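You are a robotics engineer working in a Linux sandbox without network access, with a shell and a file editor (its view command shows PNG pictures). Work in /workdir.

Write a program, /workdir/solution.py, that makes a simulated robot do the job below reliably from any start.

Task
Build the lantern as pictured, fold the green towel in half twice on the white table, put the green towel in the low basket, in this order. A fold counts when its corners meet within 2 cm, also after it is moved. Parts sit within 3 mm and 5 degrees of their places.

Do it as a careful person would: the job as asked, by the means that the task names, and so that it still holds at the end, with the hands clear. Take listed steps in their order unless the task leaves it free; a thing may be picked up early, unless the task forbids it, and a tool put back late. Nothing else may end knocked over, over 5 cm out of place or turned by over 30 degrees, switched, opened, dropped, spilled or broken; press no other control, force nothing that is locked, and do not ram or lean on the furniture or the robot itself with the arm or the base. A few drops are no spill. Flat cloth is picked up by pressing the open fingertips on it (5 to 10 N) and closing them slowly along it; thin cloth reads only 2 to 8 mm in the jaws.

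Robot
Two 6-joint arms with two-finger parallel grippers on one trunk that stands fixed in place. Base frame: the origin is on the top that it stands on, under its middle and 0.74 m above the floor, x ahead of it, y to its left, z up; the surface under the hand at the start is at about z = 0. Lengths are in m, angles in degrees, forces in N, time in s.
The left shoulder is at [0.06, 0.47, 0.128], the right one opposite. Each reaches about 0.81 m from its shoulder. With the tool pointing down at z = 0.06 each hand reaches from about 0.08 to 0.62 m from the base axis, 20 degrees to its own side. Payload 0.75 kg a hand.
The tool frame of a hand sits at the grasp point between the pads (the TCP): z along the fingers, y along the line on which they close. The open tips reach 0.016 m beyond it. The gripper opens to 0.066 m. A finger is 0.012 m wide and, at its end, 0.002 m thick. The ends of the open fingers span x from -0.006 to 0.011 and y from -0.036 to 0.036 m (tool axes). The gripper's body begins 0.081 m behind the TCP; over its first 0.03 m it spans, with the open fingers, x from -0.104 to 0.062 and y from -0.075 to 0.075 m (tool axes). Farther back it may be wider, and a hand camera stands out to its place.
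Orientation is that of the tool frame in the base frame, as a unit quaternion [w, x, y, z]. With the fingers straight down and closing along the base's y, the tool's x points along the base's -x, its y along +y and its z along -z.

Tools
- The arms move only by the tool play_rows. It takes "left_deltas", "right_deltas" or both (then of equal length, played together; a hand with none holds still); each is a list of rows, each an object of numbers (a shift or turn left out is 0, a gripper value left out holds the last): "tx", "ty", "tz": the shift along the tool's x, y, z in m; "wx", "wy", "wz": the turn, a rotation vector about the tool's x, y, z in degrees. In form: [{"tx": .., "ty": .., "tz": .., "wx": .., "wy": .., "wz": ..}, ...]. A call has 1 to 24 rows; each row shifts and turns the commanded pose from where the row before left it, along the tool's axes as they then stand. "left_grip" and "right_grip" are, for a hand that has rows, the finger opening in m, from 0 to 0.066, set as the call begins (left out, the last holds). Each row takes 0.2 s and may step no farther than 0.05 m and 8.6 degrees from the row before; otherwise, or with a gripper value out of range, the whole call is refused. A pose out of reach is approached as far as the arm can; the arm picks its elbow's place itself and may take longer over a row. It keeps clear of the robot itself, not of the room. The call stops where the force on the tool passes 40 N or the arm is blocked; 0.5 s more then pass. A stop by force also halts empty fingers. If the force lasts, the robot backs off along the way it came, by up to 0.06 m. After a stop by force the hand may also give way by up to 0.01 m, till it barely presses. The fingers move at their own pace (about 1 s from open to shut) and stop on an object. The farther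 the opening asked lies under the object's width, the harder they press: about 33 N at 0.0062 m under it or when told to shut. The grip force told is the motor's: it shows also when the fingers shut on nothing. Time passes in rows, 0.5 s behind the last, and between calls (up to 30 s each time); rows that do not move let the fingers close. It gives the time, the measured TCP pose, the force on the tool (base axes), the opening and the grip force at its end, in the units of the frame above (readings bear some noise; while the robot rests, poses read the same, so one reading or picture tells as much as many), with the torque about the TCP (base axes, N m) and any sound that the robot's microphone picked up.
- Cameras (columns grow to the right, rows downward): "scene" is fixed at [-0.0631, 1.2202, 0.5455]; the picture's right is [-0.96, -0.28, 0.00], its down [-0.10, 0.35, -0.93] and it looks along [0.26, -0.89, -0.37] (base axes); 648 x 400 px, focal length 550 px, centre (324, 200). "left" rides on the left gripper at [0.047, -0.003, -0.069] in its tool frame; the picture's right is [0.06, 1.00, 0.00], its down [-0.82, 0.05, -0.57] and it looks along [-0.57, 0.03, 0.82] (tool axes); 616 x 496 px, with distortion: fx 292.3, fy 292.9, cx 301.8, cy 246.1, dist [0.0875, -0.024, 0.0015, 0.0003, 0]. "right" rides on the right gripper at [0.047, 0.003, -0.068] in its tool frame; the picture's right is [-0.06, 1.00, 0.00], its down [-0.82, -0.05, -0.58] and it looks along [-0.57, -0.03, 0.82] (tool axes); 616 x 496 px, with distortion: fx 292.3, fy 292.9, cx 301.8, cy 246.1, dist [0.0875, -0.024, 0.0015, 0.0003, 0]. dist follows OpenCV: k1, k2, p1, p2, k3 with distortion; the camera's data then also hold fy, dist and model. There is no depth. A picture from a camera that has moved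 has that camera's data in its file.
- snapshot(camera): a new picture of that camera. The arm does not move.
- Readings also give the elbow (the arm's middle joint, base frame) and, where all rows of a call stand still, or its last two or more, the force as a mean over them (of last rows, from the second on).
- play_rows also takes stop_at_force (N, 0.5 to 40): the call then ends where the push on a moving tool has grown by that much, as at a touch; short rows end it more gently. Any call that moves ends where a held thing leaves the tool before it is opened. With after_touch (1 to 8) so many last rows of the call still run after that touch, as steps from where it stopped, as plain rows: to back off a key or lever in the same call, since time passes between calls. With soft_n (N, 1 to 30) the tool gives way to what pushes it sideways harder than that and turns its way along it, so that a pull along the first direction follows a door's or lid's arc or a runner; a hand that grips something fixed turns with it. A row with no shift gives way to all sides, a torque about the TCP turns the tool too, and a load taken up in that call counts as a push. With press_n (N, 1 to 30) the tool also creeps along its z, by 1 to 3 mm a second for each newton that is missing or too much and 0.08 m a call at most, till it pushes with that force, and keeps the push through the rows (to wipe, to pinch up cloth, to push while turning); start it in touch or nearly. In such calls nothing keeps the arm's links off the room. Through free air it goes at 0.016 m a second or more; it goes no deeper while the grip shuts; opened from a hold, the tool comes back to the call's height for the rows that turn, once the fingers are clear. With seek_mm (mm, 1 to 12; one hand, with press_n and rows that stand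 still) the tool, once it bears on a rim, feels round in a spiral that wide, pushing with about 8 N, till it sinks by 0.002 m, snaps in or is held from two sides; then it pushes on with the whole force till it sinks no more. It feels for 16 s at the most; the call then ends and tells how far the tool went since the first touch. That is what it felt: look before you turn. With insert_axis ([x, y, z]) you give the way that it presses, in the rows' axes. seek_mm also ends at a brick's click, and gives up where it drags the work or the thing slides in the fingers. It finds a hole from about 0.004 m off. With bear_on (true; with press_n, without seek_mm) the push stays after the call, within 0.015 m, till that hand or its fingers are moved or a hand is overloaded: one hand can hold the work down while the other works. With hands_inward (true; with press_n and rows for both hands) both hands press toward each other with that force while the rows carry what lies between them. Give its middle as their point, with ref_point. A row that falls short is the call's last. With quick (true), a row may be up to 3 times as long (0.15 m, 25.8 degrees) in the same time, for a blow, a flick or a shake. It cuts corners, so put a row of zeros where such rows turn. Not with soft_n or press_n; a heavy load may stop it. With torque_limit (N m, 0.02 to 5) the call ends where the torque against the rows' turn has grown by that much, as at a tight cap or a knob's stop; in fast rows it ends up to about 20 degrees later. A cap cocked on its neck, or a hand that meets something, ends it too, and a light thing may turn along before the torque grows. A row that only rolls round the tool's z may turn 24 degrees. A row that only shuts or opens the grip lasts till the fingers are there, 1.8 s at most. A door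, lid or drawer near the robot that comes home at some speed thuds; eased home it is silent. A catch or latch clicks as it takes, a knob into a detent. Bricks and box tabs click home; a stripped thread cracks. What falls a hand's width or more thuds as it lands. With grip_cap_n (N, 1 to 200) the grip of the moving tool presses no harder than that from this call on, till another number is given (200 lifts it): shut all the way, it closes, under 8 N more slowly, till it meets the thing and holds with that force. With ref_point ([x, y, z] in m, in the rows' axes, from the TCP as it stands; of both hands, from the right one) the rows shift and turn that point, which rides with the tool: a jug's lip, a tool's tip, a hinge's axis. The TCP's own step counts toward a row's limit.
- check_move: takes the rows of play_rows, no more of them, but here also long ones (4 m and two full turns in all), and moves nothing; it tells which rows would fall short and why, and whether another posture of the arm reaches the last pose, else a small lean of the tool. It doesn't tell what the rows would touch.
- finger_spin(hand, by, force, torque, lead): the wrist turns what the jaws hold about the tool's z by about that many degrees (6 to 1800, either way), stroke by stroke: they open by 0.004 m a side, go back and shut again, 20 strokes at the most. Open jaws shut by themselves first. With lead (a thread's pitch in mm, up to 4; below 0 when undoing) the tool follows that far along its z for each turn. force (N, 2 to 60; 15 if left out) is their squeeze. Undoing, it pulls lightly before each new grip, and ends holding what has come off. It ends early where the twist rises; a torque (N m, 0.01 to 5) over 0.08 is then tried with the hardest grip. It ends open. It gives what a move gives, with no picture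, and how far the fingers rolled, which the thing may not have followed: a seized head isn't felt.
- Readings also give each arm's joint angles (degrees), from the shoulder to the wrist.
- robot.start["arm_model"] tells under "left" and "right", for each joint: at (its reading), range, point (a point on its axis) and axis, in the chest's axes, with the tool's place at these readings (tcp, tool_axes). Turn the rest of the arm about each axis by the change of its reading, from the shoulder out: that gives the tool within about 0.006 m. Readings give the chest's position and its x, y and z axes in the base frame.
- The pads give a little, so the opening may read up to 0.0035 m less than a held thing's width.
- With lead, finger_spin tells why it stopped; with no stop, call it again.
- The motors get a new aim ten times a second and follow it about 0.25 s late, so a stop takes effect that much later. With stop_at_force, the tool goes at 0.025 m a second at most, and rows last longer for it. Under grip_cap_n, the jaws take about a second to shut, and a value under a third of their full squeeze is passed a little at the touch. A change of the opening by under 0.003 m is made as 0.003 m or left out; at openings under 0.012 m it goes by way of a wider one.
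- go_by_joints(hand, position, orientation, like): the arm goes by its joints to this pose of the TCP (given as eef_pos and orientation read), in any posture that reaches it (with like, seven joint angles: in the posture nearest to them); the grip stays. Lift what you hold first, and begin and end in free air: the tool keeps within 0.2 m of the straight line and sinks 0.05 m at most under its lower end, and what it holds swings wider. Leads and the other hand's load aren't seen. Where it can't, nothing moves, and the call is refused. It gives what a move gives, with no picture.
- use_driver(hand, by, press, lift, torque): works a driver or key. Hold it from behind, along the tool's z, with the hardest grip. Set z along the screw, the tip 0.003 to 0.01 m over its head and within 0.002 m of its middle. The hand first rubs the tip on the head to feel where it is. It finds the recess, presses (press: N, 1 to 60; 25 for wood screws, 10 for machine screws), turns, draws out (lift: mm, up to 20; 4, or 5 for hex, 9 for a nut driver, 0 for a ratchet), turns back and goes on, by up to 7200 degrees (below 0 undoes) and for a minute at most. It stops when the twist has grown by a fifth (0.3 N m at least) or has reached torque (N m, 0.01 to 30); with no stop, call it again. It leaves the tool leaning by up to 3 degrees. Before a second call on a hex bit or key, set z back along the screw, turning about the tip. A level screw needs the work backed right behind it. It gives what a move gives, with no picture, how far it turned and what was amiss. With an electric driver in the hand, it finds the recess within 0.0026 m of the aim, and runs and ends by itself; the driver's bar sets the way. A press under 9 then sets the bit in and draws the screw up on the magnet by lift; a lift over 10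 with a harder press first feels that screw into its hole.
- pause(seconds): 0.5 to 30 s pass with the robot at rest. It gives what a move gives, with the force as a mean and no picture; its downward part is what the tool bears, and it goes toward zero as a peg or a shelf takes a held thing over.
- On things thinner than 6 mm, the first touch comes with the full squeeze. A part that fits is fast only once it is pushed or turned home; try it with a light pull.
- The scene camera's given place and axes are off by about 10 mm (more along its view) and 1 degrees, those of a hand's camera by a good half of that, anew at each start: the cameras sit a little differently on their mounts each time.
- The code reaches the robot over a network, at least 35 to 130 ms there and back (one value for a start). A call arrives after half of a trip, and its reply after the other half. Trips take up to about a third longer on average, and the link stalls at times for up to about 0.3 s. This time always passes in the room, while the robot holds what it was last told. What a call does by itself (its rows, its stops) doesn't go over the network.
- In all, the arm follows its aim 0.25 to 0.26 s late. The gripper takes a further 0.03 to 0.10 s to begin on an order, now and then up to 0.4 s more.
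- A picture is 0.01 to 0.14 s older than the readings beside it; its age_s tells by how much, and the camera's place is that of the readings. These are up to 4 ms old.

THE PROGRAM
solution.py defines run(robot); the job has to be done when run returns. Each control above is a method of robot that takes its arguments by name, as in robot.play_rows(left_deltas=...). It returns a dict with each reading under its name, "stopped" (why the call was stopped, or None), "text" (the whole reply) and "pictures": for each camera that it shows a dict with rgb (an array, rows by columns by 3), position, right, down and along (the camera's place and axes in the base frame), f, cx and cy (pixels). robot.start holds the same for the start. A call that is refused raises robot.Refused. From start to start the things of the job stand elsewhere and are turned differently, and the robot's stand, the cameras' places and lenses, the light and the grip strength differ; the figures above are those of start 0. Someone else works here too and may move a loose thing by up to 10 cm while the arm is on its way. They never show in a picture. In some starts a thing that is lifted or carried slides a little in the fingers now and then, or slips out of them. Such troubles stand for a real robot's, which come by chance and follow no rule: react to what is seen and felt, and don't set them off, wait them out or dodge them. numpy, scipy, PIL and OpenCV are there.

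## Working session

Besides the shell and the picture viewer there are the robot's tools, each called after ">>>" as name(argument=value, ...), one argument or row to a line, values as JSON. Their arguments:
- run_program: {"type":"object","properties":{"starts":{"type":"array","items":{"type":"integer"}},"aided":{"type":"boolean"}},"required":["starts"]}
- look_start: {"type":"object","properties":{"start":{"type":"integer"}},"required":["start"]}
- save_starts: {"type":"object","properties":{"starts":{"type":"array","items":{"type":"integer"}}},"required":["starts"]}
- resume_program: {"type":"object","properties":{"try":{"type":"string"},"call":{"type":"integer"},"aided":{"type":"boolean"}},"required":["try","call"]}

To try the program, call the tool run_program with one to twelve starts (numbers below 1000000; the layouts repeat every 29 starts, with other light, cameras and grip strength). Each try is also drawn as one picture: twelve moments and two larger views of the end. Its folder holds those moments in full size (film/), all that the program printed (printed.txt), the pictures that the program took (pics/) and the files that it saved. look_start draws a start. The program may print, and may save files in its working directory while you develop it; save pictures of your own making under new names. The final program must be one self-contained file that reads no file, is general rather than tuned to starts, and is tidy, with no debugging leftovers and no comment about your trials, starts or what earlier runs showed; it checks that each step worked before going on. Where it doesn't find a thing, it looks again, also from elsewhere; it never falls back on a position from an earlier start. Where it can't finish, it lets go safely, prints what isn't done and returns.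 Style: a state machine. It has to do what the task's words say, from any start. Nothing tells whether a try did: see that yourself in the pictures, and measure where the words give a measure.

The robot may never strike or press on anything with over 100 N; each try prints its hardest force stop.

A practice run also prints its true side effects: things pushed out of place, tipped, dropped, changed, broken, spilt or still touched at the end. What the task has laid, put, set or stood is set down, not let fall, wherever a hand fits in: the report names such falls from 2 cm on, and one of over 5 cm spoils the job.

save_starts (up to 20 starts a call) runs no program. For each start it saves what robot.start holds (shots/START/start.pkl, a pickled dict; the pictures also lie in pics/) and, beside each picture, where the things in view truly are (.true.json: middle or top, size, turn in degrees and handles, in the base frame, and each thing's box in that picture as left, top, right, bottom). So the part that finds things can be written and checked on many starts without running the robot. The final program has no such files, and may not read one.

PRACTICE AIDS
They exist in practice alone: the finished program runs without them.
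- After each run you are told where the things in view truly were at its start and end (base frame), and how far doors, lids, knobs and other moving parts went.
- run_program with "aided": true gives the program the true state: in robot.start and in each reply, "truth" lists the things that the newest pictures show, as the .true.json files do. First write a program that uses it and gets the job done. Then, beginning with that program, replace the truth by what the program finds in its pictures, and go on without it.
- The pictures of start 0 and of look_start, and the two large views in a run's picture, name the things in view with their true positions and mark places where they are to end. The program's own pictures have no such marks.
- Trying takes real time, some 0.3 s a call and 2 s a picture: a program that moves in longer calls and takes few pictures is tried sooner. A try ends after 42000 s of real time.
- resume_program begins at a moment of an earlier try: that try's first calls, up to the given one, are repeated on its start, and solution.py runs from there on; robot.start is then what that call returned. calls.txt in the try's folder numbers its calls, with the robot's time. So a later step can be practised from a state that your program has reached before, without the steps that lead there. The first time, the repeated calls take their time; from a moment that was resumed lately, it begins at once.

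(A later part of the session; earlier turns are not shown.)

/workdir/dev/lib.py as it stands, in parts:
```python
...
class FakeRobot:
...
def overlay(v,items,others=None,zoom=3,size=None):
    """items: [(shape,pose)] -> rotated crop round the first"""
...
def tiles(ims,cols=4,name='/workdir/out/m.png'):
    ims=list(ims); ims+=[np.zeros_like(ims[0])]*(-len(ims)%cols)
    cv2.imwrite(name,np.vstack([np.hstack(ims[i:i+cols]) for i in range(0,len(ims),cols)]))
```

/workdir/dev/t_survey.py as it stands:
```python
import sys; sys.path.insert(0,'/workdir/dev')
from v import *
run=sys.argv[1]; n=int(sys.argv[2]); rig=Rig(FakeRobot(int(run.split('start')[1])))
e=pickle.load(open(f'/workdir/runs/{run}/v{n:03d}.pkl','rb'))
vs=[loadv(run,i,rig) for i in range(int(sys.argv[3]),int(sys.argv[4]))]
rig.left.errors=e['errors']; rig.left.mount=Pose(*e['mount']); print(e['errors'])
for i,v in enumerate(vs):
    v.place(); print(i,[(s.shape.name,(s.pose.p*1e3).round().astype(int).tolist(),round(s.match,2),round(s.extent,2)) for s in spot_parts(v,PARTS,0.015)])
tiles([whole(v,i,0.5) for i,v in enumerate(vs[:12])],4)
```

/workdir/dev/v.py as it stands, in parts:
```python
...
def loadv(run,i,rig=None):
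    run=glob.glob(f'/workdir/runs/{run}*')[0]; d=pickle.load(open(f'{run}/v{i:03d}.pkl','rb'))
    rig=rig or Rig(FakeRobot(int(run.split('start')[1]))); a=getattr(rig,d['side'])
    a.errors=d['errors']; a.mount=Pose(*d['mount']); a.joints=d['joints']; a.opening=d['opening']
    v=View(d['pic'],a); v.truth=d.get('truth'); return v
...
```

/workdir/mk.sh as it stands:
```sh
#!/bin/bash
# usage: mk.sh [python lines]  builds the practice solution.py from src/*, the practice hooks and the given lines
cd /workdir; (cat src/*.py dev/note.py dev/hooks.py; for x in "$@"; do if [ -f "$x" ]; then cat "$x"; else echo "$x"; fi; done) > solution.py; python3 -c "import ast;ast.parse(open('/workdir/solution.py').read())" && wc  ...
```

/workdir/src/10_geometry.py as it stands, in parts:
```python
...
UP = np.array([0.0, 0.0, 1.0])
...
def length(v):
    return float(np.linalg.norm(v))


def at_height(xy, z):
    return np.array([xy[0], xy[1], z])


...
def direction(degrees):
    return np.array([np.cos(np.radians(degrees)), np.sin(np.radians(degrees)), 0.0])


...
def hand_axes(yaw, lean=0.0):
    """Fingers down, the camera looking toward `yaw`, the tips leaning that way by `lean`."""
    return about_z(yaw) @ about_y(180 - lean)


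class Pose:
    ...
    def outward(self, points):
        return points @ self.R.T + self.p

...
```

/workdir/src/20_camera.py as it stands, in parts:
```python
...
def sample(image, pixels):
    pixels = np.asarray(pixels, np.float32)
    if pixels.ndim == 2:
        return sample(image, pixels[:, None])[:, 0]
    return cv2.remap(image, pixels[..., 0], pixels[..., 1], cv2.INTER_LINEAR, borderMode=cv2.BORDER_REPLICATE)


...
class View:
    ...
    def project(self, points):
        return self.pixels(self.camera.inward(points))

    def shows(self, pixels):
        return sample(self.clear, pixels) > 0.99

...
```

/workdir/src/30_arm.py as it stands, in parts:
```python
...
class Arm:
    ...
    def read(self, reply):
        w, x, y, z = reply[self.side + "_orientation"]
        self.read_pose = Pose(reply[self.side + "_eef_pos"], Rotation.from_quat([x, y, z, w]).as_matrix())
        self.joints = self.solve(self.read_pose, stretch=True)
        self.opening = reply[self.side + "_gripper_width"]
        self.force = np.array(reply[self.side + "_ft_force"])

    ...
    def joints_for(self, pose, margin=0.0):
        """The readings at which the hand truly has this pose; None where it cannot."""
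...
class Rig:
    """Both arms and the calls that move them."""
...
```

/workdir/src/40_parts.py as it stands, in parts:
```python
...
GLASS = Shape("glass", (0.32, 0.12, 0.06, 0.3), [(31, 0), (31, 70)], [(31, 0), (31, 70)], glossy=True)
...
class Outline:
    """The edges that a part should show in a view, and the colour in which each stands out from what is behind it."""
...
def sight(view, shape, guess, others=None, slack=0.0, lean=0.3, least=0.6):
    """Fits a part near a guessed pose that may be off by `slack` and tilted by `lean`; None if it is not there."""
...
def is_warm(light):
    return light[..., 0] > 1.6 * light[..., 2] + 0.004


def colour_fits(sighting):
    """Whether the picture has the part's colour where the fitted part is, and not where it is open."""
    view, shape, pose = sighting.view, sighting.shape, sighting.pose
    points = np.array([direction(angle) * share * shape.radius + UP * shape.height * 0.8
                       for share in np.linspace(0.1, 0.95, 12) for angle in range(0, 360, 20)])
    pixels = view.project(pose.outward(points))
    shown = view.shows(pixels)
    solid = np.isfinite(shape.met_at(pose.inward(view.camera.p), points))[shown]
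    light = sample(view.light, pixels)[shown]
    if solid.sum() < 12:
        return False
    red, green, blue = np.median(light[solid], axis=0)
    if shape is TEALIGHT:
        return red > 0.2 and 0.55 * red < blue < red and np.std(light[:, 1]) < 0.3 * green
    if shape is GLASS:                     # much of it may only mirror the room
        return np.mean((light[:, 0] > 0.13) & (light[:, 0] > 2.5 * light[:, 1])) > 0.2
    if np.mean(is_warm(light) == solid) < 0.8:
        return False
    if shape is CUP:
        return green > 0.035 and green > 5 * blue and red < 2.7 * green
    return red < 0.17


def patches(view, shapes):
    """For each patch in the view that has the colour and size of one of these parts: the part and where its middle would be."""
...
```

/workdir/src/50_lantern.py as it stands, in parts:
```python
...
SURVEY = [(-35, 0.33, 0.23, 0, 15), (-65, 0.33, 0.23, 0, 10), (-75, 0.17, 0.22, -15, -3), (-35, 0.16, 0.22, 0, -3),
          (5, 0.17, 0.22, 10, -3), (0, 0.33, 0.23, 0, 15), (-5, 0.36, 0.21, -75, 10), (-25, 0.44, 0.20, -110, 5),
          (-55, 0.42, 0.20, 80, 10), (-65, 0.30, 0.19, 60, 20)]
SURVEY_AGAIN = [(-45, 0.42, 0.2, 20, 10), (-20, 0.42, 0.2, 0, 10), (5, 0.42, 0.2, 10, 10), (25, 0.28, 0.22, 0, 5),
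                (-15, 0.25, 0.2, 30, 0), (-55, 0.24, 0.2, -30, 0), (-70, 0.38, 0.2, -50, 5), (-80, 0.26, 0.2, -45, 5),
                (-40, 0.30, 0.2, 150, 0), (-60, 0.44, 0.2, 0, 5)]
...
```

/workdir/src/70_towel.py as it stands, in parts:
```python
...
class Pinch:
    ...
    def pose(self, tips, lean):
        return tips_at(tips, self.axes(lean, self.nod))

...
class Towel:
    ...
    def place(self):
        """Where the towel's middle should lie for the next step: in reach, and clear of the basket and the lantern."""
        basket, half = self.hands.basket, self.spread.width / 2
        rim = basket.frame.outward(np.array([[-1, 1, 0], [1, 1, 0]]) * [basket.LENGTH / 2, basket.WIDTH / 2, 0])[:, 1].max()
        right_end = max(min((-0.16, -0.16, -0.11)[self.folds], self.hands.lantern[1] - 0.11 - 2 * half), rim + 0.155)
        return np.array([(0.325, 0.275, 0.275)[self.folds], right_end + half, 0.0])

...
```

View /workdir/out/m.png

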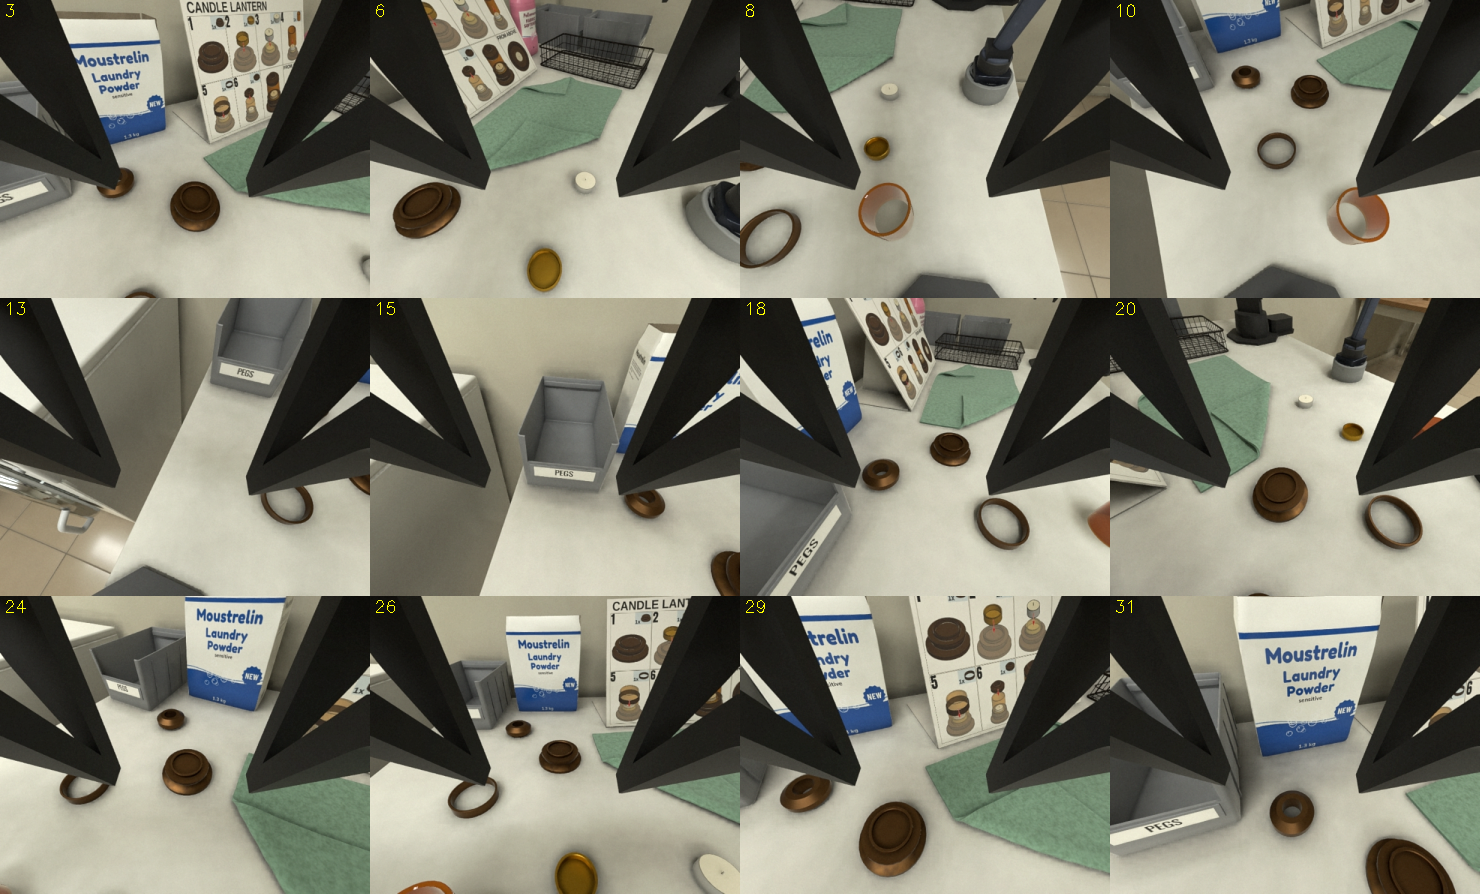

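```bash
cd /workdir && cp solution.py final_187.py && cp -r src bak_src_22 && cat dev/hooks.py dev/note.py dev/v.py && ./mk.sh BAIL=1 "UNTIL='place_foot'"
```

```text
import io
class Counted:
    def __init__(s,r,n): s.r=r; s.n=n; s.start=r.start; s.Refused=r.Refused
    def __getattr__(s,k):
        f=getattr(s.r,k)
        def g(**kw):
            s.n+=1; out=f(**kw)
            if out.get('stopped'): note('STOPPED',s.n,out['stopped'])
            return out
        return g
class Pick(pickle.Pickler):
    def persistent_id(s,o):
        if isinstance(o,Counted): return ('robot',)
        if isinstance(o,Shape): return ('shape',o.name)
        if isinstance(o,View): return ('none',)
        if isinstance(o,type) and globals().get(o.__name__) is o: return ('class',o.__name__)
class Unpick(pickle.Unpickler):
    def persistent_load(s,p):
        return {'robot':lambda:s.robot,'shape':lambda:globals()[p[1].upper()],'none':lambda:None,'class':lambda:globals()[p[1]]}[p[0]]()
LAST=[]; BAIL=2; MEND=False; RESUME=None; UNTIL=None; PATCH=lambda job:None
def tr(job,tag):
    if not job.rig.robot.start.get('truth'): return
    r=job.rig.robot.r.snapshot(camera='scene'); job.rig.robot.n+=1
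    t=[x for x in r.get('truth') or [] if x['name']=='green towel']
    if not t: return
    t=t[0]; c=np.array(t['own_corners']); LAST[:]=[c]; f=lambda c:' '.join('%d,%d,%d'%tuple(np.round(p*1e3)) for p in c)
    note('TRUTH',f(c),'| rel',' '.join('%d,%d'%tuple(np.round((p-c[2])[:2]*1e3)) for p in c[[0,1,3]]),'| out',f(np.array(t['corners'])),'top %d open %.2f'%(t['top_z']*1e3,t['lies_open']))
def tints(job,run):
    import glob
    fs=sorted(glob.glob('/workdir/runs/%s*/v0*.pkl'%run))[:30]; ds=[pickle.load(open(f,'rb')) for f in fs]
    for a in (job.rig.left,job.rig.right):
        vs=[View(d['pic'],a) for d in [d for d in ds if d['side']==a.side][:10]]; a.tint=np.median([v.white/v.white[1] for v in vs],axis=0)
def run(robot):
    if RESUME:
        import glob
        u=Unpick(open(glob.glob('/workdir/runs/%s*/ck%03d.pkl'%RESUME)[0],'rb')); u.robot=robot=Counted(robot,RESUME[1]); job=u.load()
    else:
        robot=Counted(robot,0); job=Job(robot)
    job.attempts=getattr(job,'attempts',0); job.good_folds=getattr(job,'good_folds',job.towel.folds if job.towel else 0); job.in_basket=False; PATCH(job); t0=time.time()
    while job.state and job.state!=UNTIL:
        Pick(open('ck%03d.pkl'%robot.n,'wb')).dump(job); note('==',job.state,'call',robot.n,'real',int(time.time()-t0))
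        st=job.state; job.step()
        if job.towel and (job.setbacks>=BAIL or job.state=='open_fold' and not MEND) or job.setbacks>=BAIL+3: break
        if st in ('open_flap','slide_towel','fold_once','fold_twice','pick_up_towel','lay_in_basket','let_go','open_fold','even_end','even_side','even_in_basket') : tr(job,st)
    Pick(open('ck%03d.pkl'%robot.n,'wb')).dump(job); note('== end',job.state,'call',robot.n,'real',int(time.time()-t0))
def resume_from(table):
    global RESUME
    RESUME=table[START]
R76={130:('076_start130',351),131:('076_start131',298),132:('076_start132',313),133:('076_start133',326),134:('076_start134',380),136:('076_start136',431),137:('076_start137',323)}
Lantern.tilt=np.eye(3); Lantern.part_lost=False; Lantern.stood_at=None

import time, pickle, os
np.set_printoptions(precision=1,suppress=True,linewidth=200)
START=int(os.getcwd().split('start')[-1]) if 'start' in os.getcwd() else -1
LOG=[]
def note(*a):
    print(*['[%.2f %.2f]'%(x.match,x.extent) if isinstance(x,Sighting) else '%.1f'%x if isinstance(x,float) else x for x in a],file=open('notes.txt','a'))
_look=Arm.look
def look(self):
    r=self.rig.robot.snapshot(camera=self.side); p=r['pictures'][self.side]
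    LOG.append(dict(side=self.side,pic=p,joints=self.joints,opening=self.opening,errors=self.errors.copy(),mount=(self.mount.p,self.mount.R),truth=r.get('truth')))
    pickle.dump(LOG[-1],open('v%03d.pkl'%(len(LOG)-1),'wb')); note('#',len(LOG)-1)
    return View(p,self)
Arm.look=look
import sys; sys.path.insert(0,'/workdir/dev')
from lib import *
def loadv(run,i,rig=None):
    run=glob.glob(f'/workdir/runs/{run}*')[0]; d=pickle.load(open(f'{run}/v{i:03d}.pkl','rb'))
    rig=rig or Rig(FakeRobot(int(run.split('start')[1]))); a=getattr(rig,d['side'])
    a.errors=d['errors']; a.mount=Pose(*d['mount']); a.joints=d['joints']; a.opening=d['opening']
    v=View(d['pic'],a); v.truth=d.get('truth'); return v
def whole(v,label='',k=0.75):
    im=cv2.resize(cv2.rotate(rgb8(v),cv2.ROTATE_180),None,fx=k,fy=k,interpolation=cv2.INTER_AREA); cv2.putText(im,str(label),(4,16),0,0.55,(0,255,255),1); return im
if __name__=='__main__':
    tiles([whole(loadv(sys.argv[1],int(i)),i,float(sys.argv[3])) for i in sys.argv[4:]],int(sys.argv[2]))
2350 solution.py
```

>>> run_program(
  starts=[362],
  aided=true,
)

```text
start 362: the program ran to its end; ended at 68 s after 44 calls; force stops 0; side effects: none; picture: runs/188_start362/film.png
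truly, at the start (base frame, m): lantern foot middle [0.416, 0.208, 0.015], turned -89.0 degrees; lantern cup middle [0.208, 0.188, 0.007], turned -88.0 degrees; lantern tealight middle [0.214, 0.041, 0.009], turned 145.0 degrees; lantern glass middle [0.154, 0.304, 0.035], turned 5.0 degrees; lantern band middle [0.316, 0.342, 0.008], turned 150.0 degrees; lantern crown middle [0.524, 0.315, 0.013], turned 101.0 degrees; green towel middle [0.388, -0.112, 0.004], its own corners [[0.251, -0.344, 0.003], [0.394, -0.221, 0.008], [0.509, 0.128, 0.003], [0.42, -0.054, 0.008]], 81% lying open; white table top [0.35, -0.1, 0.0], turned -90.0 degrees; low basket top [0.405, -0.469, 0.004], turned -91.0 degrees; leaflet middle [0.654, -0.117, 0.133], turned -86.0 degrees; laundry powder box middle [0.7, 0.25, 0.118], turned -90.0 degrees; low basket middle [0.405, -0.469, 0.034], turned -91.0 degrees
truly, at the end (base frame, m): lantern foot middle [0.416, 0.208, 0.015], turned -89.0 degrees; lantern cup middle [0.208, 0.188, 0.007], turned -88.0 degrees; lantern tealight middle [0.214, 0.041, 0.009], turned 145.0 degrees; lantern glass middle [0.154, 0.304, 0.035], turned 5.0 degrees; lantern band middle [0.316, 0.342, 0.008], turned 150.0 degrees; lantern crown middle [0.524, 0.315, 0.013], turned 101.0 degrees; green towel middle [0.388, -0.112, 0.004], its own corners [[0.251, -0.344, 0.003], [0.394, -0.221, 0.008], [0.509, 0.128, 0.003], [0.42, -0.054, 0.008]], 81% lying open; white table top [0.35, -0.1, 0.0], turned -90.0 degrees; low basket top [0.405, -0.469, 0.004], turned -91.0 degrees; low basket middle [0.405, -0.469, 0.034], turned -91.0 degrees; parts bin middle [0.395, -0.66, 0.063], turned -90.0 degrees; leaflet middle [0.654, -0.117, 0.133], turned -86.0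 degrees
truly, parts that move: washing machine start button slides from 0 (shut) to 2 (open) mm: -0 at the start, -0 to -0 on the way, -0 at the end
survey: some of the lantern's parts are not in sight
```

```bash
cd /workdir && cat dev/lib.py | head -30; python3 dev/t_survey.py 188_start362 19 0 20
```

```text
"""Loads src/* as a module-like namespace for offline work."""
import glob,pickle,sys,numpy as np
for _f in sorted(glob.glob('/workdir/src/*.py')):
    exec(compile(open(_f).read(),_f,'exec'),globals())
np.set_printoptions(precision=2,suppress=True,linewidth=200)
class FakeRobot:
    def __init__(s,n): s.start=pickle.load(open(f'/workdir/shots/{n%29}/start.pkl','rb'))
def rgb8(v,gain=0.8): return np.ascontiguousarray((np.clip(v.light*gain,0,1)**(1/2.2)*255).astype(np.uint8)[...,::-1])
def overlay(v,items,others=None,zoom=3,size=None):
    """items: [(shape,pose)] -> rotated crop round the first"""
    im=cv2.resize(rgb8(v),None,fx=zoom,fy=zoom,interpolation=cv2.INTER_CUBIC); box=None
    for sh,p in items:
        o=Outline(v,sh,p,{k:q for k,q in (others or {}).items() if k is not sh}); ok=v.shows(o.pixels)
        for q,k in zip(o.pixels,ok): cv2.circle(im,tuple(np.int32((q+0.5)*zoom*8-4)),8,(0,255,0) if k else (255,0,0),-1,cv2.LINE_AA,3)
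        if box is None: box=(o.pixels.min(0)+o.pixels.max(0))/2; half=size or max(60,int(np.ptp(o.pixels,axis=0).max()*0.65))
    c=cv2.getRectSubPix(im,(2*half*zoom,2*half*zoom),tuple(map(float,box*zoom)))
    return cv2.resize(cv2.rotate(c,cv2.ROTATE_180),(400,400),interpolation=cv2.INTER_AREA)
def tiles(ims,cols=4,name='/workdir/out/m.png'):
    ims=list(ims); ims+=[np.zeros_like(ims[0])]*(-len(ims)%cols)
    cv2.imwrite(name,np.vstack([np.hstack(ims[i:i+cols]) for i in range(0,len(ims),cols)]))
[ 0.    0.41 -0.25 -1.39  2.57 -1.48  0.75 -0.75  0.32  0.03  0.2  -0.01]
0 [('crown', [518, 310, -5], np.float64(0.96), np.float64(0.65)), ('foot', [406, 203, -1], np.float64(1.0), np.float64(1.0))]
1 [('foot', [406, 204, -1], np.float64(1.0), np.float64(1.0)), ('cup', [198, 185, -1], np.float64(1.0), np.float64(1.0)), ('tealight', [204, 34, -5], np.float64(1.0), np.float64(1.0))]
2 [('band', [306, 339, -1], np.float64(0.95), np.float64(0.82)), ('cup', [200, 182, -5], np.float64(1.0), np.float64(1.0)), ('tealight', [203, 37, 1], np.float64(1.0), np.float64(1.0))]
3 [('crown', [518, 309, -3], np.float64(0.82), np.float64(0.82)), ('foot', [407, 203, -2], np.float64(0.99), np.float64(0.99)), ('band', [307, 338, -1], np.float64(0.97), np.float64(0.97))]
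4 [('band', [307, 338, -1], np.float64(0.98), np.float64(0.63)), ('band', [307, 339, 0], np.float64(0.97), np.float64(0.62))]
5 [('crown', [515, 311, -1], np.float64(0.97), np.float64(0.59))]
6 [('crown', [516, 309, -4], np.float64(0.95), np.float64(0.86)), ('foot', [405, 204, -1], np.float64(0.98), np.float64(0.98)), ('band', [306, 339, -1], np.float64(0.83), np.float64(0.83))]
7 [('foot', [405, 204, -1], np.float64(0.98), np.float64(0.98)), ('band', [306, 338, -1], np.float64(0.85), np.float64(0.85)), ('cup', [192, 181, -6], np.float64(1.0), np.float64(1.0)), ('tealight', [204, 38, 2], np.float64(1.0), np.float64(1.0))]
8 [('crown', [510, 308, 3], np.float64(0.72), np.float64(0.72)), ('foot', [406, 205, -1], np.float64(1.0), np.float64(1.0))]
9 [('crown', [514, 311, -1], np.float64(0.83), np.float64(0.83)), ('foot', [407, 204, -1], np.float64(1.0), np.float64(1.0)), ('band', [307, 339, -1], np.float64(0.97), np.float64(0.75)), ('cup', [197, 185, 1], np.float64(1.0), np.float64(0.67)), ('tealight', [203, 37, 0], np.float64(1.0), np.float64(0.64))]
10 [('crown', [506, 304, 8], np.float64(0.79), np.float64(0.61)), ('foot', [406, 204, -1], np.float64(1.0), np.float64(1.0))]
11 [('crown', [516, 310, -2], np.float64(0.97), np.float64(0.97)), ('foot', [406, 204, -1], np.float64(1.0), np.float64(0.58))]
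12 []
13 []
14 [('foot', [407, 203, -4], np.float64(1.0), np.float64(0.52)), ('band', [307, 339, -2], np.float64(0.79), np.float64(0.79))]
15 [('band', [307, 339, -1], np.float64(0.93), np.float64(0.51)), ('cup', [198, 183, -4], np.float64(1.0), np.float64(1.0)), ('tealight', [203, 36, 0], np.float64(1.0), np.float64(1.0))]
16 [('tealight', [202, 36, -2], np.float64(1.0), np.float64(1.0))]
17 [('cup', [198, 184, -3], np.float64(1.0), np.float64(0.71))]
18 [('band', [307, 339, -1], np.float64(0.81), np.float64(0.81)), ('cup', [197, 185, -2], np.float64(0.98), np.float64(0.52))]
19 [('foot', [406, 204, -2], np.float64(1.0), np.float64(0.46)), ('tealight', [203, 37, 0], np.float64(1.0), np.float64(1.0))]
```

```bash
cd /workdir && cat > dev/t_glass.py <<'E'
import sys; sys.path.insert(0,'/workdir/dev')
from v import *
run='188_start362'; rig=Rig(FakeRobot(362))
vs=[loadv(run,i,rig) for i in range(20)]
ims=[]
for i,v in enumerate(vs):
    v.place(); g=Pose([0.144,0.301,0])
    o=Outline(v,GLASS,g,{})
    sh=v.shows(o.pixels).mean()
    if sh<0.1: continue
    ps=[p[GLASS] for p in patches(v,[GLASS]) if p and length(p[GLASS][:2]-g.p[:2])<0.06]
    s=sight(v,GLASS,g,slack=0.01,least=0.1)
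    print(i,'shown %.2f'%sh,ps,s and (s.pose.p*1e3,round(s.match,2),round(s.extent,2),colour_fits(s)))
    if s:
        shape=GLASS
        points = np.array([direction(angle) * share * shape.radius + UP * shape.height * 0.8 for share in np.linspace(0.1, 0.95, 12) for angle in range(0, 360, 20)])
        px=v.project(s.pose.outward(points)); light=sample(v.light,px)[v.shows(px)]
        print('   ',np.mean((light[:, 0] > 0.13) & (light[:, 0] > 2.5 * light[:, 1])), np.mean(is_warm(light)),np.median(light,axis=0))
        ims.append(overlay(v,[(GLASS,s.pose)]))
    for p in ps:
        s=sight(v,GLASS,Pose(at_height(p,0)),slack=0.018,least=0.1); print('    patch',s and (s.pose.p*1e3,round(s.match,2),round(s.extent,2),colour_fits(s)))
tiles(ims,4)
E
python3 dev/t_glass.py
```

```text
2 shown 1.00 [array([0.15, 0.29, 0.03])] (array([144.25, 300.91,   0.92]), np.float64(1.0), np.float64(1.0), np.False_)
    0.037037037037037035 0.3611111111111111 [0.3  0.25 0.21]
    patch (array([144.26, 300.92,   0.91]), np.float64(1.0), np.float64(1.0), np.False_)
3 shown 0.90 [array([0.14, 0.29, 0.04])] (array([145.45, 301.35,   1.56]), np.float64(0.94), np.float64(0.84), np.False_)
    0.12980769230769232 0.4807692307692308 [0.41 0.3  0.26]
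    patch (array([145.45, 301.33,   1.5 ]), np.float64(0.94), np.float64(0.84), np.False_)
6 shown 0.27 [array([0.18, 0.31, 0.04])] (array([135.12, 294.03, -10.88]), np.float64(0.83), np.float64(0.24), False)
    nan nan [nan nan nan]
    patch (array([149.51, 294.22,  -2.87]), np.float64(0.37), np.float64(0.13), False)
9 shown 0.13 [array([0.18, 0.32, 0.04])] (array([148.53, 305.87,  -9.65]), np.float64(1.0), np.float64(0.15), False)
    0.3333333333333333 0.6666666666666666 [0.4  0.19 0.12]
    patch None
15 shown 0.62 [array([0.14, 0.3 , 0.04])] (array([144.47, 300.89,  -0.21]), np.float64(0.9), np.float64(0.57), np.False_)
    0.03076923076923077 0.28717948717948716 [0.42 0.33 0.3 ]
    patch (array([144.47, 300.88,  -0.24]), np.float64(0.9), np.float64(0.57), np.False_)
18 shown 0.57 [array([0.15, 0.29, 0.04])] (array([146.07, 300.99,   2.44]), np.float64(0.93), np.float64(0.55), False)
    0.2222222222222222 1.0 [0.34 0.12 0.09]
    patch (array([144.81, 301.42,  -0.21]), np.float64(0.93), np.float64(0.55), False)
numpy/_core/fromnumeric.py:3860: RuntimeWarning: Mean of empty slice.
  return _methods._mean(a, axis=axis, dtype=dtype,
numpy/_core/_methods.py:144: RuntimeWarning: invalid value encountered in scalar divide
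  ret = ret.dtype.type(ret / rcount)
numpy/_core/_methods.py:136: RuntimeWarning: invalid value encountered in divide
  ret = um.true_divide(
```

View /workdir/out/m.png

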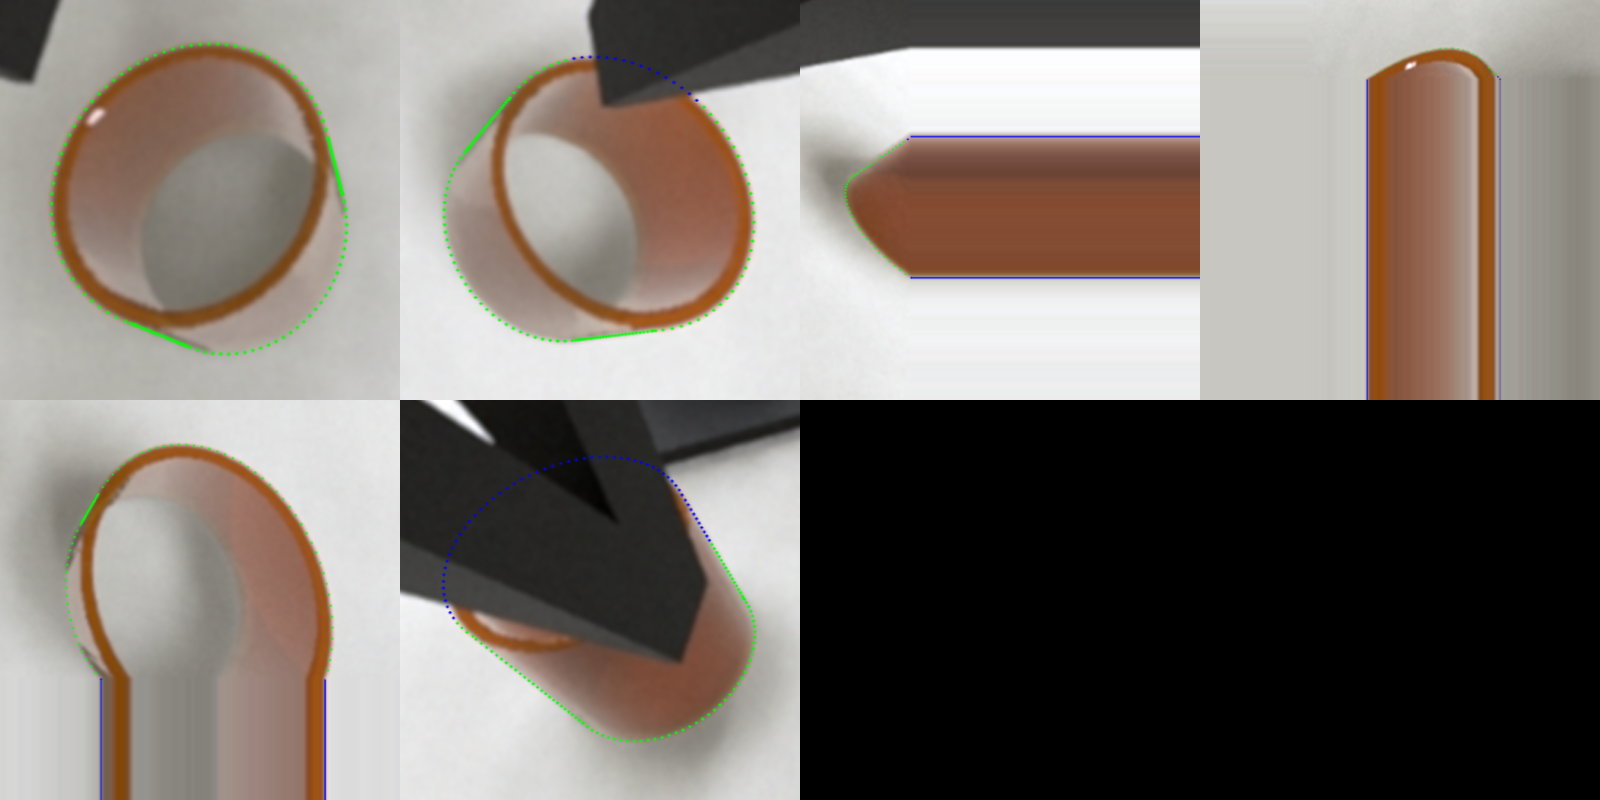

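```bash
cd /workdir && python3 - <<'E'
import re
p='src/40_parts.py'; s=open(p).read()
s=s.replace('''def colour_fits(sighting):
    """Whether the picture has the part's colour where the fitted part is, and not where it is open."""
    view, shape, pose = sighting.view, sighting.shape, sighting.pose
''','''def is_amber(light):
    return (light[..., 0] > 0.13) & (light[..., 0] > 2.5 * light[..., 1])


def colour_fits(sighting):
    """Whether the picture has the part's colour where the fitted part is, and not where it is open."""
    view, shape, pose = sighting.view, sighting.shape, sighting.pose
    if shape is GLASS:                     # from above only its rim shows the colour
        rim = view.project(pose.outward(np.array([direction(angle) * 0.95 * shape.radius + UP * shape.height for angle in range(0, 360, 10)])))
        if np.mean(is_amber(sample(view.light, rim)) & view.shows(rim)) > 0.5:
            return True
''')
s=s.replace('''return np.mean((light[:, 0] > 0.13) & (light[:, 0] > 2.5 * light[:, 1])) > 0.2''','''return np.mean(is_amber(light)) > 0.2''')
open(p,'w').write(s)
E
python3 dev/t_glass.py 2>/dev/null; grep -n "colour_fits\|look_around\|SURVEY" src/*.py; sed -n 190,290p src/50_lantern.py
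```

```text
2 shown 1.00 [array([0.15, 0.29, 0.03])] (array([144.25, 300.91,   0.92]), np.float64(1.0), np.float64(1.0), True)
    0.037037037037037035 0.3611111111111111 [0.3  0.25 0.21]
    patch (array([144.26, 300.92,   0.91]), np.float64(1.0), np.float64(1.0), True)
3 shown 0.90 [array([0.14, 0.29, 0.04])] (array([145.45, 301.35,   1.56]), np.float64(0.94), np.float64(0.84), True)
    0.12980769230769232 0.4807692307692308 [0.41 0.3  0.26]
    patch (array([145.45, 301.33,   1.5 ]), np.float64(0.94), np.float64(0.84), True)
6 shown 0.27 [array([0.18, 0.31, 0.04])] (array([135.12, 294.03, -10.88]), np.float64(0.83), np.float64(0.24), False)
    nan nan [nan nan nan]
    patch (array([149.51, 294.22,  -2.87]), np.float64(0.37), np.float64(0.13), False)
9 shown 0.13 [array([0.18, 0.32, 0.04])] (array([148.53, 305.87,  -9.65]), np.float64(1.0), np.float64(0.15), False)
    0.3333333333333333 0.6666666666666666 [0.4  0.19 0.12]
    patch None
15 shown 0.62 [array([0.14, 0.3 , 0.04])] (array([144.47, 300.89,  -0.21]), np.float64(0.9), np.float64(0.57), True)
    0.03076923076923077 0.28717948717948716 [0.42 0.33 0.3 ]
    patch (array([144.47, 300.88,  -0.24]), np.float64(0.9), np.float64(0.57), True)
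18 shown 0.57 [array([0.15, 0.29, 0.04])] (array([146.07, 300.99,   2.44]), np.float64(0.93), np.float64(0.55), False)
    0.2222222222222222 1.0 [0.34 0.12 0.09]
    patch (array([144.81, 301.42,  -0.21]), np.float64(0.93), np.float64(0.55), False)
src/40_parts.py:172:def colour_fits(sighting):
src/40_parts.py:225:        sightings.append(clearest(s for s in found if s and s.extent > 0.45 and abs(s.pose.p[2]) < slack and colour_fits(s)))
src/40_parts.py:235:                    and abs(s.pose.outward(UP * shape.height / 2)[2] - shape.radius) < 0.012 and colour_fits(s))
src/50_lantern.py:15:SURVEY = [(-35, 0.33, 0.23, 0, 15), (-65, 0.33, 0.23, 0, 10), (-75, 0.17, 0.22, -15, -3), (-35, 0.16, 0.22, 0, -3),
src/50_lantern.py:18:SURVEY_AGAIN = [(-45, 0.42, 0.2, 20, 10), (-20, 0.42, 0.2, 0, 10), (5, 0.42, 0.2, 10, 10), (25, 0.28, 0.22, 0, 5),
src/50_lantern.py:67:    def look_around(self, stations):
src/50_lantern.py:80:        return [s for s in found if s and s.extent > 0.4 and colour_fits(s)]
src/50_lantern.py:84:        views = self.look_around(SURVEY)
src/50_lantern.py:86:        for slack, stations in ((0.06, []), (0.015, []), (0.015, SURVEY_AGAIN)):
src/50_lantern.py:87:            views += self.look_around(stations)
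src/50_lantern.py:195:        if not found or found.extent < 0.5 or abs(found.pose.p[2]) > shape.doubt or not colour_fits(found):
src/50_lantern.py:205:        stations = sorted(SURVEY + SURVEY_AGAIN, key=lambda s: length(
src/50_lantern.py:209:            view, = self.look_around([station])
src/50_lantern.py:484:            if found and found.extent > 0.3 and found.pose.p[2] > seat[2] - 0.003 and (shape is GLASS or colour_fits(found)):

    def find_loose(self, view, shape):
        """Searches the table round the part's last place, away from the other parts."""
        others = self.standing(but=shape)
        found = sight(view, shape, search_table(view, shape, Pose(self.places[shape]), {}, 0.12), others, 0.006, least=0.55)
        if not found or found.extent < 0.5 or abs(found.pose.p[2]) > shape.doubt or not colour_fits(found):
            return False
        if any(length((found.at_level(0) - pose.p)[:2]) < 0.8 * (shape.radius + other.radius) for other, pose in others.items()):
            return False
        self.places[shape] = found.at_level(0)
        return True

    def look_for(self, shape):
        """Looks for a part that is not where it was: from near by, then from all over."""
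        arm, was = self.arm, self.places[shape]
        stations = sorted(SURVEY + SURVEY_AGAIN, key=lambda s: length(
            (arm.shoulder + direction(s[0]) * s[1] + direction(s[0] + s[3]) * 0.08 - was)[:2]))
        self.tilt, self.part_lost = np.eye(3), False
        for station in stations:
            view, = self.look_around([station])
            found = [s for s in spot_parts(view, PARTS, max(0.012, shape.doubt)) if s.shape is shape]
            if found:
                self.places[shape] = found[0].at_level(0)
            if self.find_foot(view, 0.12) if shape is FOOT else found or self.find_loose(view, shape):
                return
            lying = shape is GLASS and spot_lying(view, shape)
            if lying:
                self.places[shape], self.tilt = lying.p, lying.R
                note("lying", lying.p / MM, heading(lying.R[:, 2]))
                return
        self.part_lost = True
        raise Trouble(f"the {shape.name} is not in sight")

    def carry(self, shape, goal):
        """Takes the held part to a pose: round the other things rather than over them, and no higher than it takes."""
        arm, things, hull = self.arm, self.standing(but=shape), hand_hull(self.arm.opening)
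        start, end = (at_height((pose * self.held).p, 0) for pose in (arm.target, goal))
        ways = []
        for aside in (0.0, 0.04, -0.04, 0.08, -0.08, 0.12, -0.12):
            bend = np.cross(UP, unit(end - start)) * aside
            way = np.vstack([np.linspace(start, (start + end) / 2 + bend, 10), np.linspace((start + end) / 2 + bend, end, 10)])
            gaps = {other: np.linalg.norm(way[:, :2] - pose.p[:2], axis=1).min() for other, pose in things.items()}
            height = max([0.02] + [things[other].p[2] + other.height for other in things if gaps[other] < 0.17]) + 0.022 + GRIP[shape][1]
            free = min([0.01] + [gaps[other] - other.radius - shape.radius for other in self.places if other not in (shape, FOOT)])
            poses = [arm.target.toward(goal, share).shifted(bend * (1 - abs(2 * share - 1))) for share in (0.25, 0.5, 0.75)]
            room = min(0.025, *(self.ground.chart.lookup(self.ground.room, pose.outward(hull)).min() for pose in poses))
            middle = arm.above(poses[1], height)
            if not aside or arm.reaches(middle):
                ways.append((free + room - 0.15 * abs(aside), height, [middle] if aside else []))
        _, height, stops = max(ways, key=lambda way: way[0])
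        for pose in stops + [goal]:
            arm.travel(pose, height)

    def site(self):
        """Where to build: a spot with room round it, in easy reach and well away from the towel."""
        spots = self.ground.chart.points().reshape(-1, 3)
        reach = np.linalg.norm(spots[:, :2] - self.arm.shoulder[:2], axis=1)
        gaps = np.min([np.linalg.norm(spots - place, axis=1) - shape.radius
                       for shape, place in self.places.items() if shape is not FOOT], axis=0) - FOOT.radius
        room = self.ground.room.ravel()
        merit = (2 * np.minimum(gaps, 0.045) + np.minimum(spots[:, 1] - self.ground.towel_side, 0.29) + np.minimum(room, 0.12)
                 - 0.3 * np.maximum(np.abs(reach - 0.32) - 0.05, 0))
        staying = np.linalg.norm(spots - self.places[FOOT], axis=1) < 0.005
        usable = (gaps > 0.015) & (room > 0.07) & (self.ground.bare_room.ravel() > 0.03) & (0.2 < reach) & (reach < 0.45)
        return spots[np.where(staying, merit + 0.015, np.where(usable, merit, -1)).argmax()]

    def pick(self, shape):
        arm, part = self.arm, Pose(self.places[shape], self.tilt)
        level, askew = part.p[2] if part.p[2] > 0.01 else 0.0, part.tilt() > 1
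        self.tries += 1
        if is_lying(part):
            yaw, self.lean, part = self.way_to_lying(shape, part)
            over = UP * (shape.radius + 0.015)
        else:
            yaw, self.lean = self.best_way(shape, part, range(-20, 36, 5), pitch=22.5 if shape is BAND else 10)
            over = part.R[:, 2] * (shape.height - GRIP[shape][1] + 0.004)
        back = -direction(yaw) * (0.005 if shape is BAND else 0.0)       # the band is nudged into the jaws
        least = 0.42 if shape is BAND else 0.55                          # its inside mirrors the table
        lookout = self.gripping(shape, part.shifted(over), yaw, self.lean) * Pose([0.012, 0, -0.045])
        arm.travel(lookout, CLEAR_HEIGHT, self.opening_for(shape))
        for slack in (0.012, 0.003):
            found = sight(arm.look(), shape, part, self.standing(but=shape), slack, lean=4 if askew else 0.3, least=least)
            if not found:
                self.look_for(shape)
                raise Trouble(f"the {shape.name} has been moved")
            ray = found.pose.p - found.view.camera.p
            place = found.pose.p + ray * (np.clip(found.pose.p[2], level - 0.002, level + 0.004) - found.pose.p[2]) / ray[2]
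            part = Pose(place, tipped(found.pose.R[:, 2] * [1, 1, not is_lying(part)]) if askew else part.R)
            hover = self.gripping(shape, part.shifted(over + back), yaw, self.lean)
            note("pick", shape.name, yaw, self.lean, place / MM, found)
            for attempt in range(6):
                miss = (hover.outward(TIPS) - arm.tips) @ about_z(yaw)
                if length(miss) < 0.002 and abs(miss[1]) < max(0.0005, (self.opening_for(shape) - GRIP[shape][2]) / 5):
                    break
                arm.play(arm.ease_down(hover, 0.005))
                if slack > 0.01:
                    break
        self.places[shape], self.tilt = place, part.R
        self.stood_at = self.stood_at if level else place
        grip = self.gripping(shape, part, yaw, self.lean)
        arm.move(grip.shifted(back), grip.shifted(-1.4 * back), step=0.003, free=False)
```

```bash
cd /workdir && cat src/30_arm.py
```

```text
# ---------------------------------------------------------------- arms

UPPER_ARM, FOREARM, HAND = np.array([0.05955, 0.0, 0.3]), 0.3, 0.1998
JOINT_LIMITS = np.array([[-172, -100, 22, -100, 12, -170], [172, 67, 174, 100, 122, 170]])
ELBOW_LIMIT = -0.575                                       # there may be a wall on the right
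FRICTION = np.array([0.17, 0.17, 0.4, 0.2, 0.22, 0.15])    # how far each joint trails its command, degrees
SHOULDER_FRICTION, SHOULDER_SAG = 1.1, 2.45                # more of it, and sag, for each metre of reach
STILL = dict.fromkeys(("tx", "ty", "tz", "wx", "wy", "wz"), 0.0)
OPEN = 0.066
TIPS = np.array([0.0025, 0.0, 0.016])                      # between the fingertips, tool frame


def tips_at(point, R):
    return Pose(point - R @ TIPS, R)


class Arm:
    """One arm: its kinematics, its calibration and its moves. Poses are true poses unless named otherwise."""

    def __init__(self, rig, side):
        self.rig, self.side = rig, side
        start = rig.robot.start
        self.shoulder = np.add(start["arm_model"][side]["point"][1], start["chest position"])
        self.errors = np.zeros(12)         # joint offsets; shift and turn of the hand on the wrist (mm, degrees)
        self.tint = np.ones(3)             # the white table as this hand's camera shows it
        self.read(start)
        picture = start["pictures"][side]
        axes = Rotation.from_matrix(np.c_[picture["right"], picture["down"], picture["along"]]).as_matrix()
        self.mount = self.read_pose.inverse() * Pose(picture["position"], axes)
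        self.restart()

    def read(self, reply):
        w, x, y, z = reply[self.side + "_orientation"]
        self.read_pose = Pose(reply[self.side + "_eef_pos"], Rotation.from_quat([x, y, z, w]).as_matrix())
        self.joints = self.solve(self.read_pose, stretch=True)
        self.opening = reply[self.side + "_gripper_width"]
        self.force = np.array(reply[self.side + "_ft_force"])

    def chain(self, joints):
        upper = about_z(joints[0]) @ about_y(joints[1])
        fore = upper @ about_y(joints[2])
        R = fore @ about_z(joints[3]) @ about_y(joints[4]) @ about_z(joints[5])
        return Pose(self.shoulder + upper @ UPPER_ARM + fore[:, 2] * FOREARM + R[:, 2] * HAND, R)

    def solve(self, pose, stretch=False):
        """Joint angles, elbow up, for a pose as the arm reads it; None beyond its reach."""
        wrist = pose.p - pose.R[:, 2] * HAND - self.shoulder
        upper, skew = length(UPPER_ARM), np.arctan2(UPPER_ARM[0], UPPER_ARM[2])
        cosine = (wrist @ wrist - upper ** 2 - FOREARM ** 2) / (2 * upper * FOREARM)
        if abs(cosine) > 1 and not stretch:
            return None
        bend = np.arccos(np.clip(cosine, -1, 1))
        lift = (np.arctan2(length(wrist[:2]), wrist[2]) - skew
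                - np.arctan2(FOREARM * np.sin(bend), upper + FOREARM * np.cos(bend)))
        waist, lift, elbow = heading(wrist), np.degrees(lift), np.degrees(bend + skew)
        M = (about_z(waist) @ about_y(lift + elbow)).T @ pose.R
        return np.array([waist, lift, elbow, heading(M[:, 2]), np.degrees(np.arccos(np.clip(M[2, 2], -1, 1))),
                         heading([-M[2, 0], M[2, 1]])])

    def true_pose(self, joints, errors=None):
        errors = self.errors if errors is None else errors
        return self.chain(joints + errors[:6]) * Pose.of(errors[6:])

    def joints_for(self, pose, margin=0.0):
        """The readings at which the hand truly has this pose; None where it cannot."""
        joints = self.solve(pose * Pose.of(self.errors[6:]).inverse())
        if joints is None:
            return None
        joints = joints - self.errors[:6]
        elbow = self.shoulder + about_z(joints[0]) @ about_y(joints[1]) @ UPPER_ARM
        free = (JOINT_LIMITS[0] + margin < joints).all() and (joints < JOINT_LIMITS[1] - margin).all() and elbow[1] > ELBOW_LIMIT
        return joints if free else None

    def reaches(self, *poses):
        return all(self.joints_for(pose) is not None for pose in poses)

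    @property
    def pose(self):
        return self.true_pose(self.joints)

    @property
    def tips(self):
        return self.pose.outward(TIPS)

    @property
    def target(self):
        return self.true_pose(self.aim)

    def bearing(self, point):
        return heading(np.asarray(point)[:2] - self.shoulder[:2])

    def needs(self, pose):
        joints = self.joints_for(pose)
        if joints is None:
            raise Trouble(f"the {self.side} hand cannot reach {pose.p.round(3)}")
        return joints

    def swing(self, pose, start=None):
        """Joint angles, row by row, of an arc about the shoulder to this pose."""
        start, goal = self.aim if start is None else start, self.needs(pose)
        first, last = (self.chain(np.r_[0, q[1:]]).p - self.shoulder for q in (start, goal))
        travel = length(last - first) + np.radians(abs(goal[0] - start[0])) * max(first[0], last[0])
        turn = np.abs(goal - start)
        spin = abs(goal[0] - start[0] - goal[5] + start[5]) + turn[3] + abs((goal - start)[[1, 2, 4]].sum())
        count = int(max(travel / 0.04, spin / 7.5, turn.max() / 12)) + 1
        path = []
        for share in np.linspace(0, 1, count + 1)[1:-1]:
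            joints = start + (goal - start) * share
            place = self.shoulder + about_z(joints[0]) @ (first + (last - first) * share)
            path.append(self.solve(Pose(place, self.chain(joints).R), stretch=True))
        return path + [goal]

    def line(self, *poses, step=0.02, start=None):
        """Joint angles, row by row, of straight lines through these poses."""
        start, path = start or self.target, []
        for pose in poses:
            count = int(max(length(pose.p - start.p) / step, length(turn_of(start.R.T @ pose.R)) / 7.5)) + 1
            path += [self.needs(start.toward(pose, (i + 1) / count)) for i in range(count)]
            start = pose
        return path

    def rows_to(self, joints):
        """Rows to these joint angles; the command leads each joint by its friction."""
        reach = length((self.chain(joints).p - self.shoulder)[:2])
        friction = FRICTION + np.eye(6)[1] * SHOULDER_FRICTION * reach
        self.lead = np.clip(self.lead + 8 * (joints - self.aim), -friction, friction)
        self.aim = joints
        start, goal = self.command, self.chain(joints + self.lead - np.eye(6)[1] * SHOULDER_SAG * (reach - 0.24))
        whole = start.inverse() * goal
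        count = int(max(length(whole.p) / 0.049, length(turn_of(whole.R)) / 8.5)) + 1
        rows = []
        for i in range(count):
            pose = start.toward(goal, (i + 1) / count)
            step = self.command.inverse() * pose
            shift, turn = step.p.round(4), turn_of(step.R).round(2)       # as finely as the robot takes them
            rows.append(dict(zip(STILL, map(float, np.r_[shift, turn]))))
            self.command = self.command * Pose(shift, turned(turn))
        return rows

    def restart(self):
        """After a stop the robot's command starts afresh from where the hand is."""
        self.command, self.aim, self.lead, self.trust = self.read_pose, self.joints, np.zeros(6), 1.0

    def follow_press(self):
        """A call with a set push moves the command along the fingers, to somewhat beyond the touch."""
        along = self.read_pose.R[:, 2]
        self.command = self.command.shifted(along * ((self.read_pose.p - self.chain(self.aim).p) @ along + 0.01))
        self.aim, self.trust = self.joints, 1.0

    def learn(self):
        """A hand that has come to rest off its aim in free air tells where the command really is."""
        aim = self.chain(self.aim)
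        self.command = aim.toward(self.read_pose, self.trust) * aim.inverse() * self.command
        self.trust = max(0.5, self.trust * 0.7)

    def play(self, path, grip=None, **options):
        return self.rig.play({self: path}, {self: grip}, **options)

    def go(self, pose, grip=None):
        return self.play(self.swing(pose), grip)

    def move(self, *poses, step=0.02, **options):
        return self.play(self.line(*poses, step=step), **options)

    def hold_still(self, rows, grip=None, **options):
        return self.play([None] * rows, grip, free=False, **options)

    def above(self, pose, height):
        """The pose with the fingertips raised to this height, drawn in or out where the reach ends."""
        lifted = pose.shifted(UP * max(0.0, height - pose.outward(TIPS)[2]))
        for inward in sorted(np.arange(-0.06, 0.2, 0.01), key=abs) if lifted.p[2] > pose.p[2] else []:
            drawn_in = lifted.shifted(-direction(self.bearing(pose.p)) * inward)
            if self.reaches(drawn_in) and self.needs(drawn_in)[2] > 32:
                return drawn_in
        return pose

    def rise(self, height):
        """Rows that bring the fingertips up to this height."""
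        start = self.target
        top = self.above(start, height)
        return self.line(top, step=0.03) if top.p[2] > start.p[2] + 0.005 else []

    def travel(self, pose, height, grip=None):
        """Goes to a pose with the fingertips at least this high on the way."""
        above = self.above(pose, height)
        path = self.rise(height)
        path += self.swing(above, start=path[-1] if path else None)
        if above.p[2] > pose.p[2]:
            path += self.line(pose, step=0.025, start=above)
        return self.play(path, grip)

    def ease_down(self, pose, drop):
        """Rows that come straight down onto a pose; each joint ends from the same side every time."""
        top, start = pose.shifted(UP * drop), self.target
        path = self.line(start.shifted(UP * max(0.0, top.p[2] - start.p[2])), top, step=0.008)
        side = np.where(self.needs(pose) - path[-1] < -0.02, -1, 1)
        return path + [path[-1] - side * [0.3, 0, 0, 0.5, 0, 0], path[-1], path[-1]] + self.line(pose, step=0.002, start=top)

    def look(self):
        return View(self.rig.robot.snapshot(camera=self.side)["pictures"][self.side], self)

    def get_to_know_camera(self, views):
        self.mount = find_mount(views, self.mount)
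        self.tint = np.median([view.white / view.white[1] for view in views], axis=0)

    def viewpoint(self, place, spot, twist=0.0):
        """The hand at `place` with `spot` in the part of the picture that the fingers leave free."""
        sight = spot - place - UP * 0.06
        lean = np.degrees(np.arctan2(length(sight[:2]) + 0.04, -sight[2])) - 24
        return Pose(place, turned(unit(sight) * twist) @ hand_axes(heading(sight), lean))


class Rig:
    """Both arms and the calls that move them."""

    def __init__(self, robot):
        self.robot = robot
        self.left, self.right = Arm(self, "left"), Arm(self, "right")

    def play(self, paths, grips, free=True, **options):
        """Plays paths of joint angles together; None is a row that stands still."""
        todo = {arm: list(path) for arm, path in paths.items()}
        while any(todo.values()):
            rows = {arm: [] for arm in todo}
            while any(todo.values()) and max(map(len, rows.values())) < 21:
                for arm, path in todo.items():
                    joints = path.pop(0) if path else None
                    rows[arm] += [STILL] if joints is None else arm.rows_to(joints)
                for some in rows.values():
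                    some += [STILL] * (max(map(len, rows.values())) - len(some))
            call = {arm.side + "_deltas": some for arm, some in rows.items()}
            call.update({arm.side + "_grip": float(np.clip(grip, 0, OPEN)) for arm, grip in grips.items() if grip is not None})
            reply = self.robot.play_rows(**call, **options)
            self.left.read(reply)
            self.right.read(reply)
            cut_short = reply["stopped"] or any("out of reach" in key for key in reply)
            for arm in todo:
                if cut_short:
                    arm.restart()
                elif "press_n" in options:
                    arm.follow_press()
                elif free and not any(todo.values()):
                    arm.learn()
            if reply["stopped"] and "stop_at_force" not in options:
                raise (Slip if "left the tool" in reply["stopped"] else Trouble)(reply["stopped"].split(";")[0])
            if cut_short:
                break
        return reply
```

```bash
cd /workdir && cat > /tmp/t.py <<'E'
import sys; sys.path.insert(0,'/workdir/dev')
from lib import *
a=Rig(FakeRobot(0)).left
for turn in (-30,-20,-10,0,10,20,30):
    print(turn,[i for i,(b,r,h,y,l) in enumerate(SURVEY+SURVEY_AGAIN) if a.joints_for(Pose(at_height(a.shoulder+direction(b)*r,h),hand_axes(b+y+turn,l)),4) is None])
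E
python3 /tmp/t.py
```

```text
-30 []
-20 []
-10 []
0 []
10 []
20 [18]
30 [18]
```

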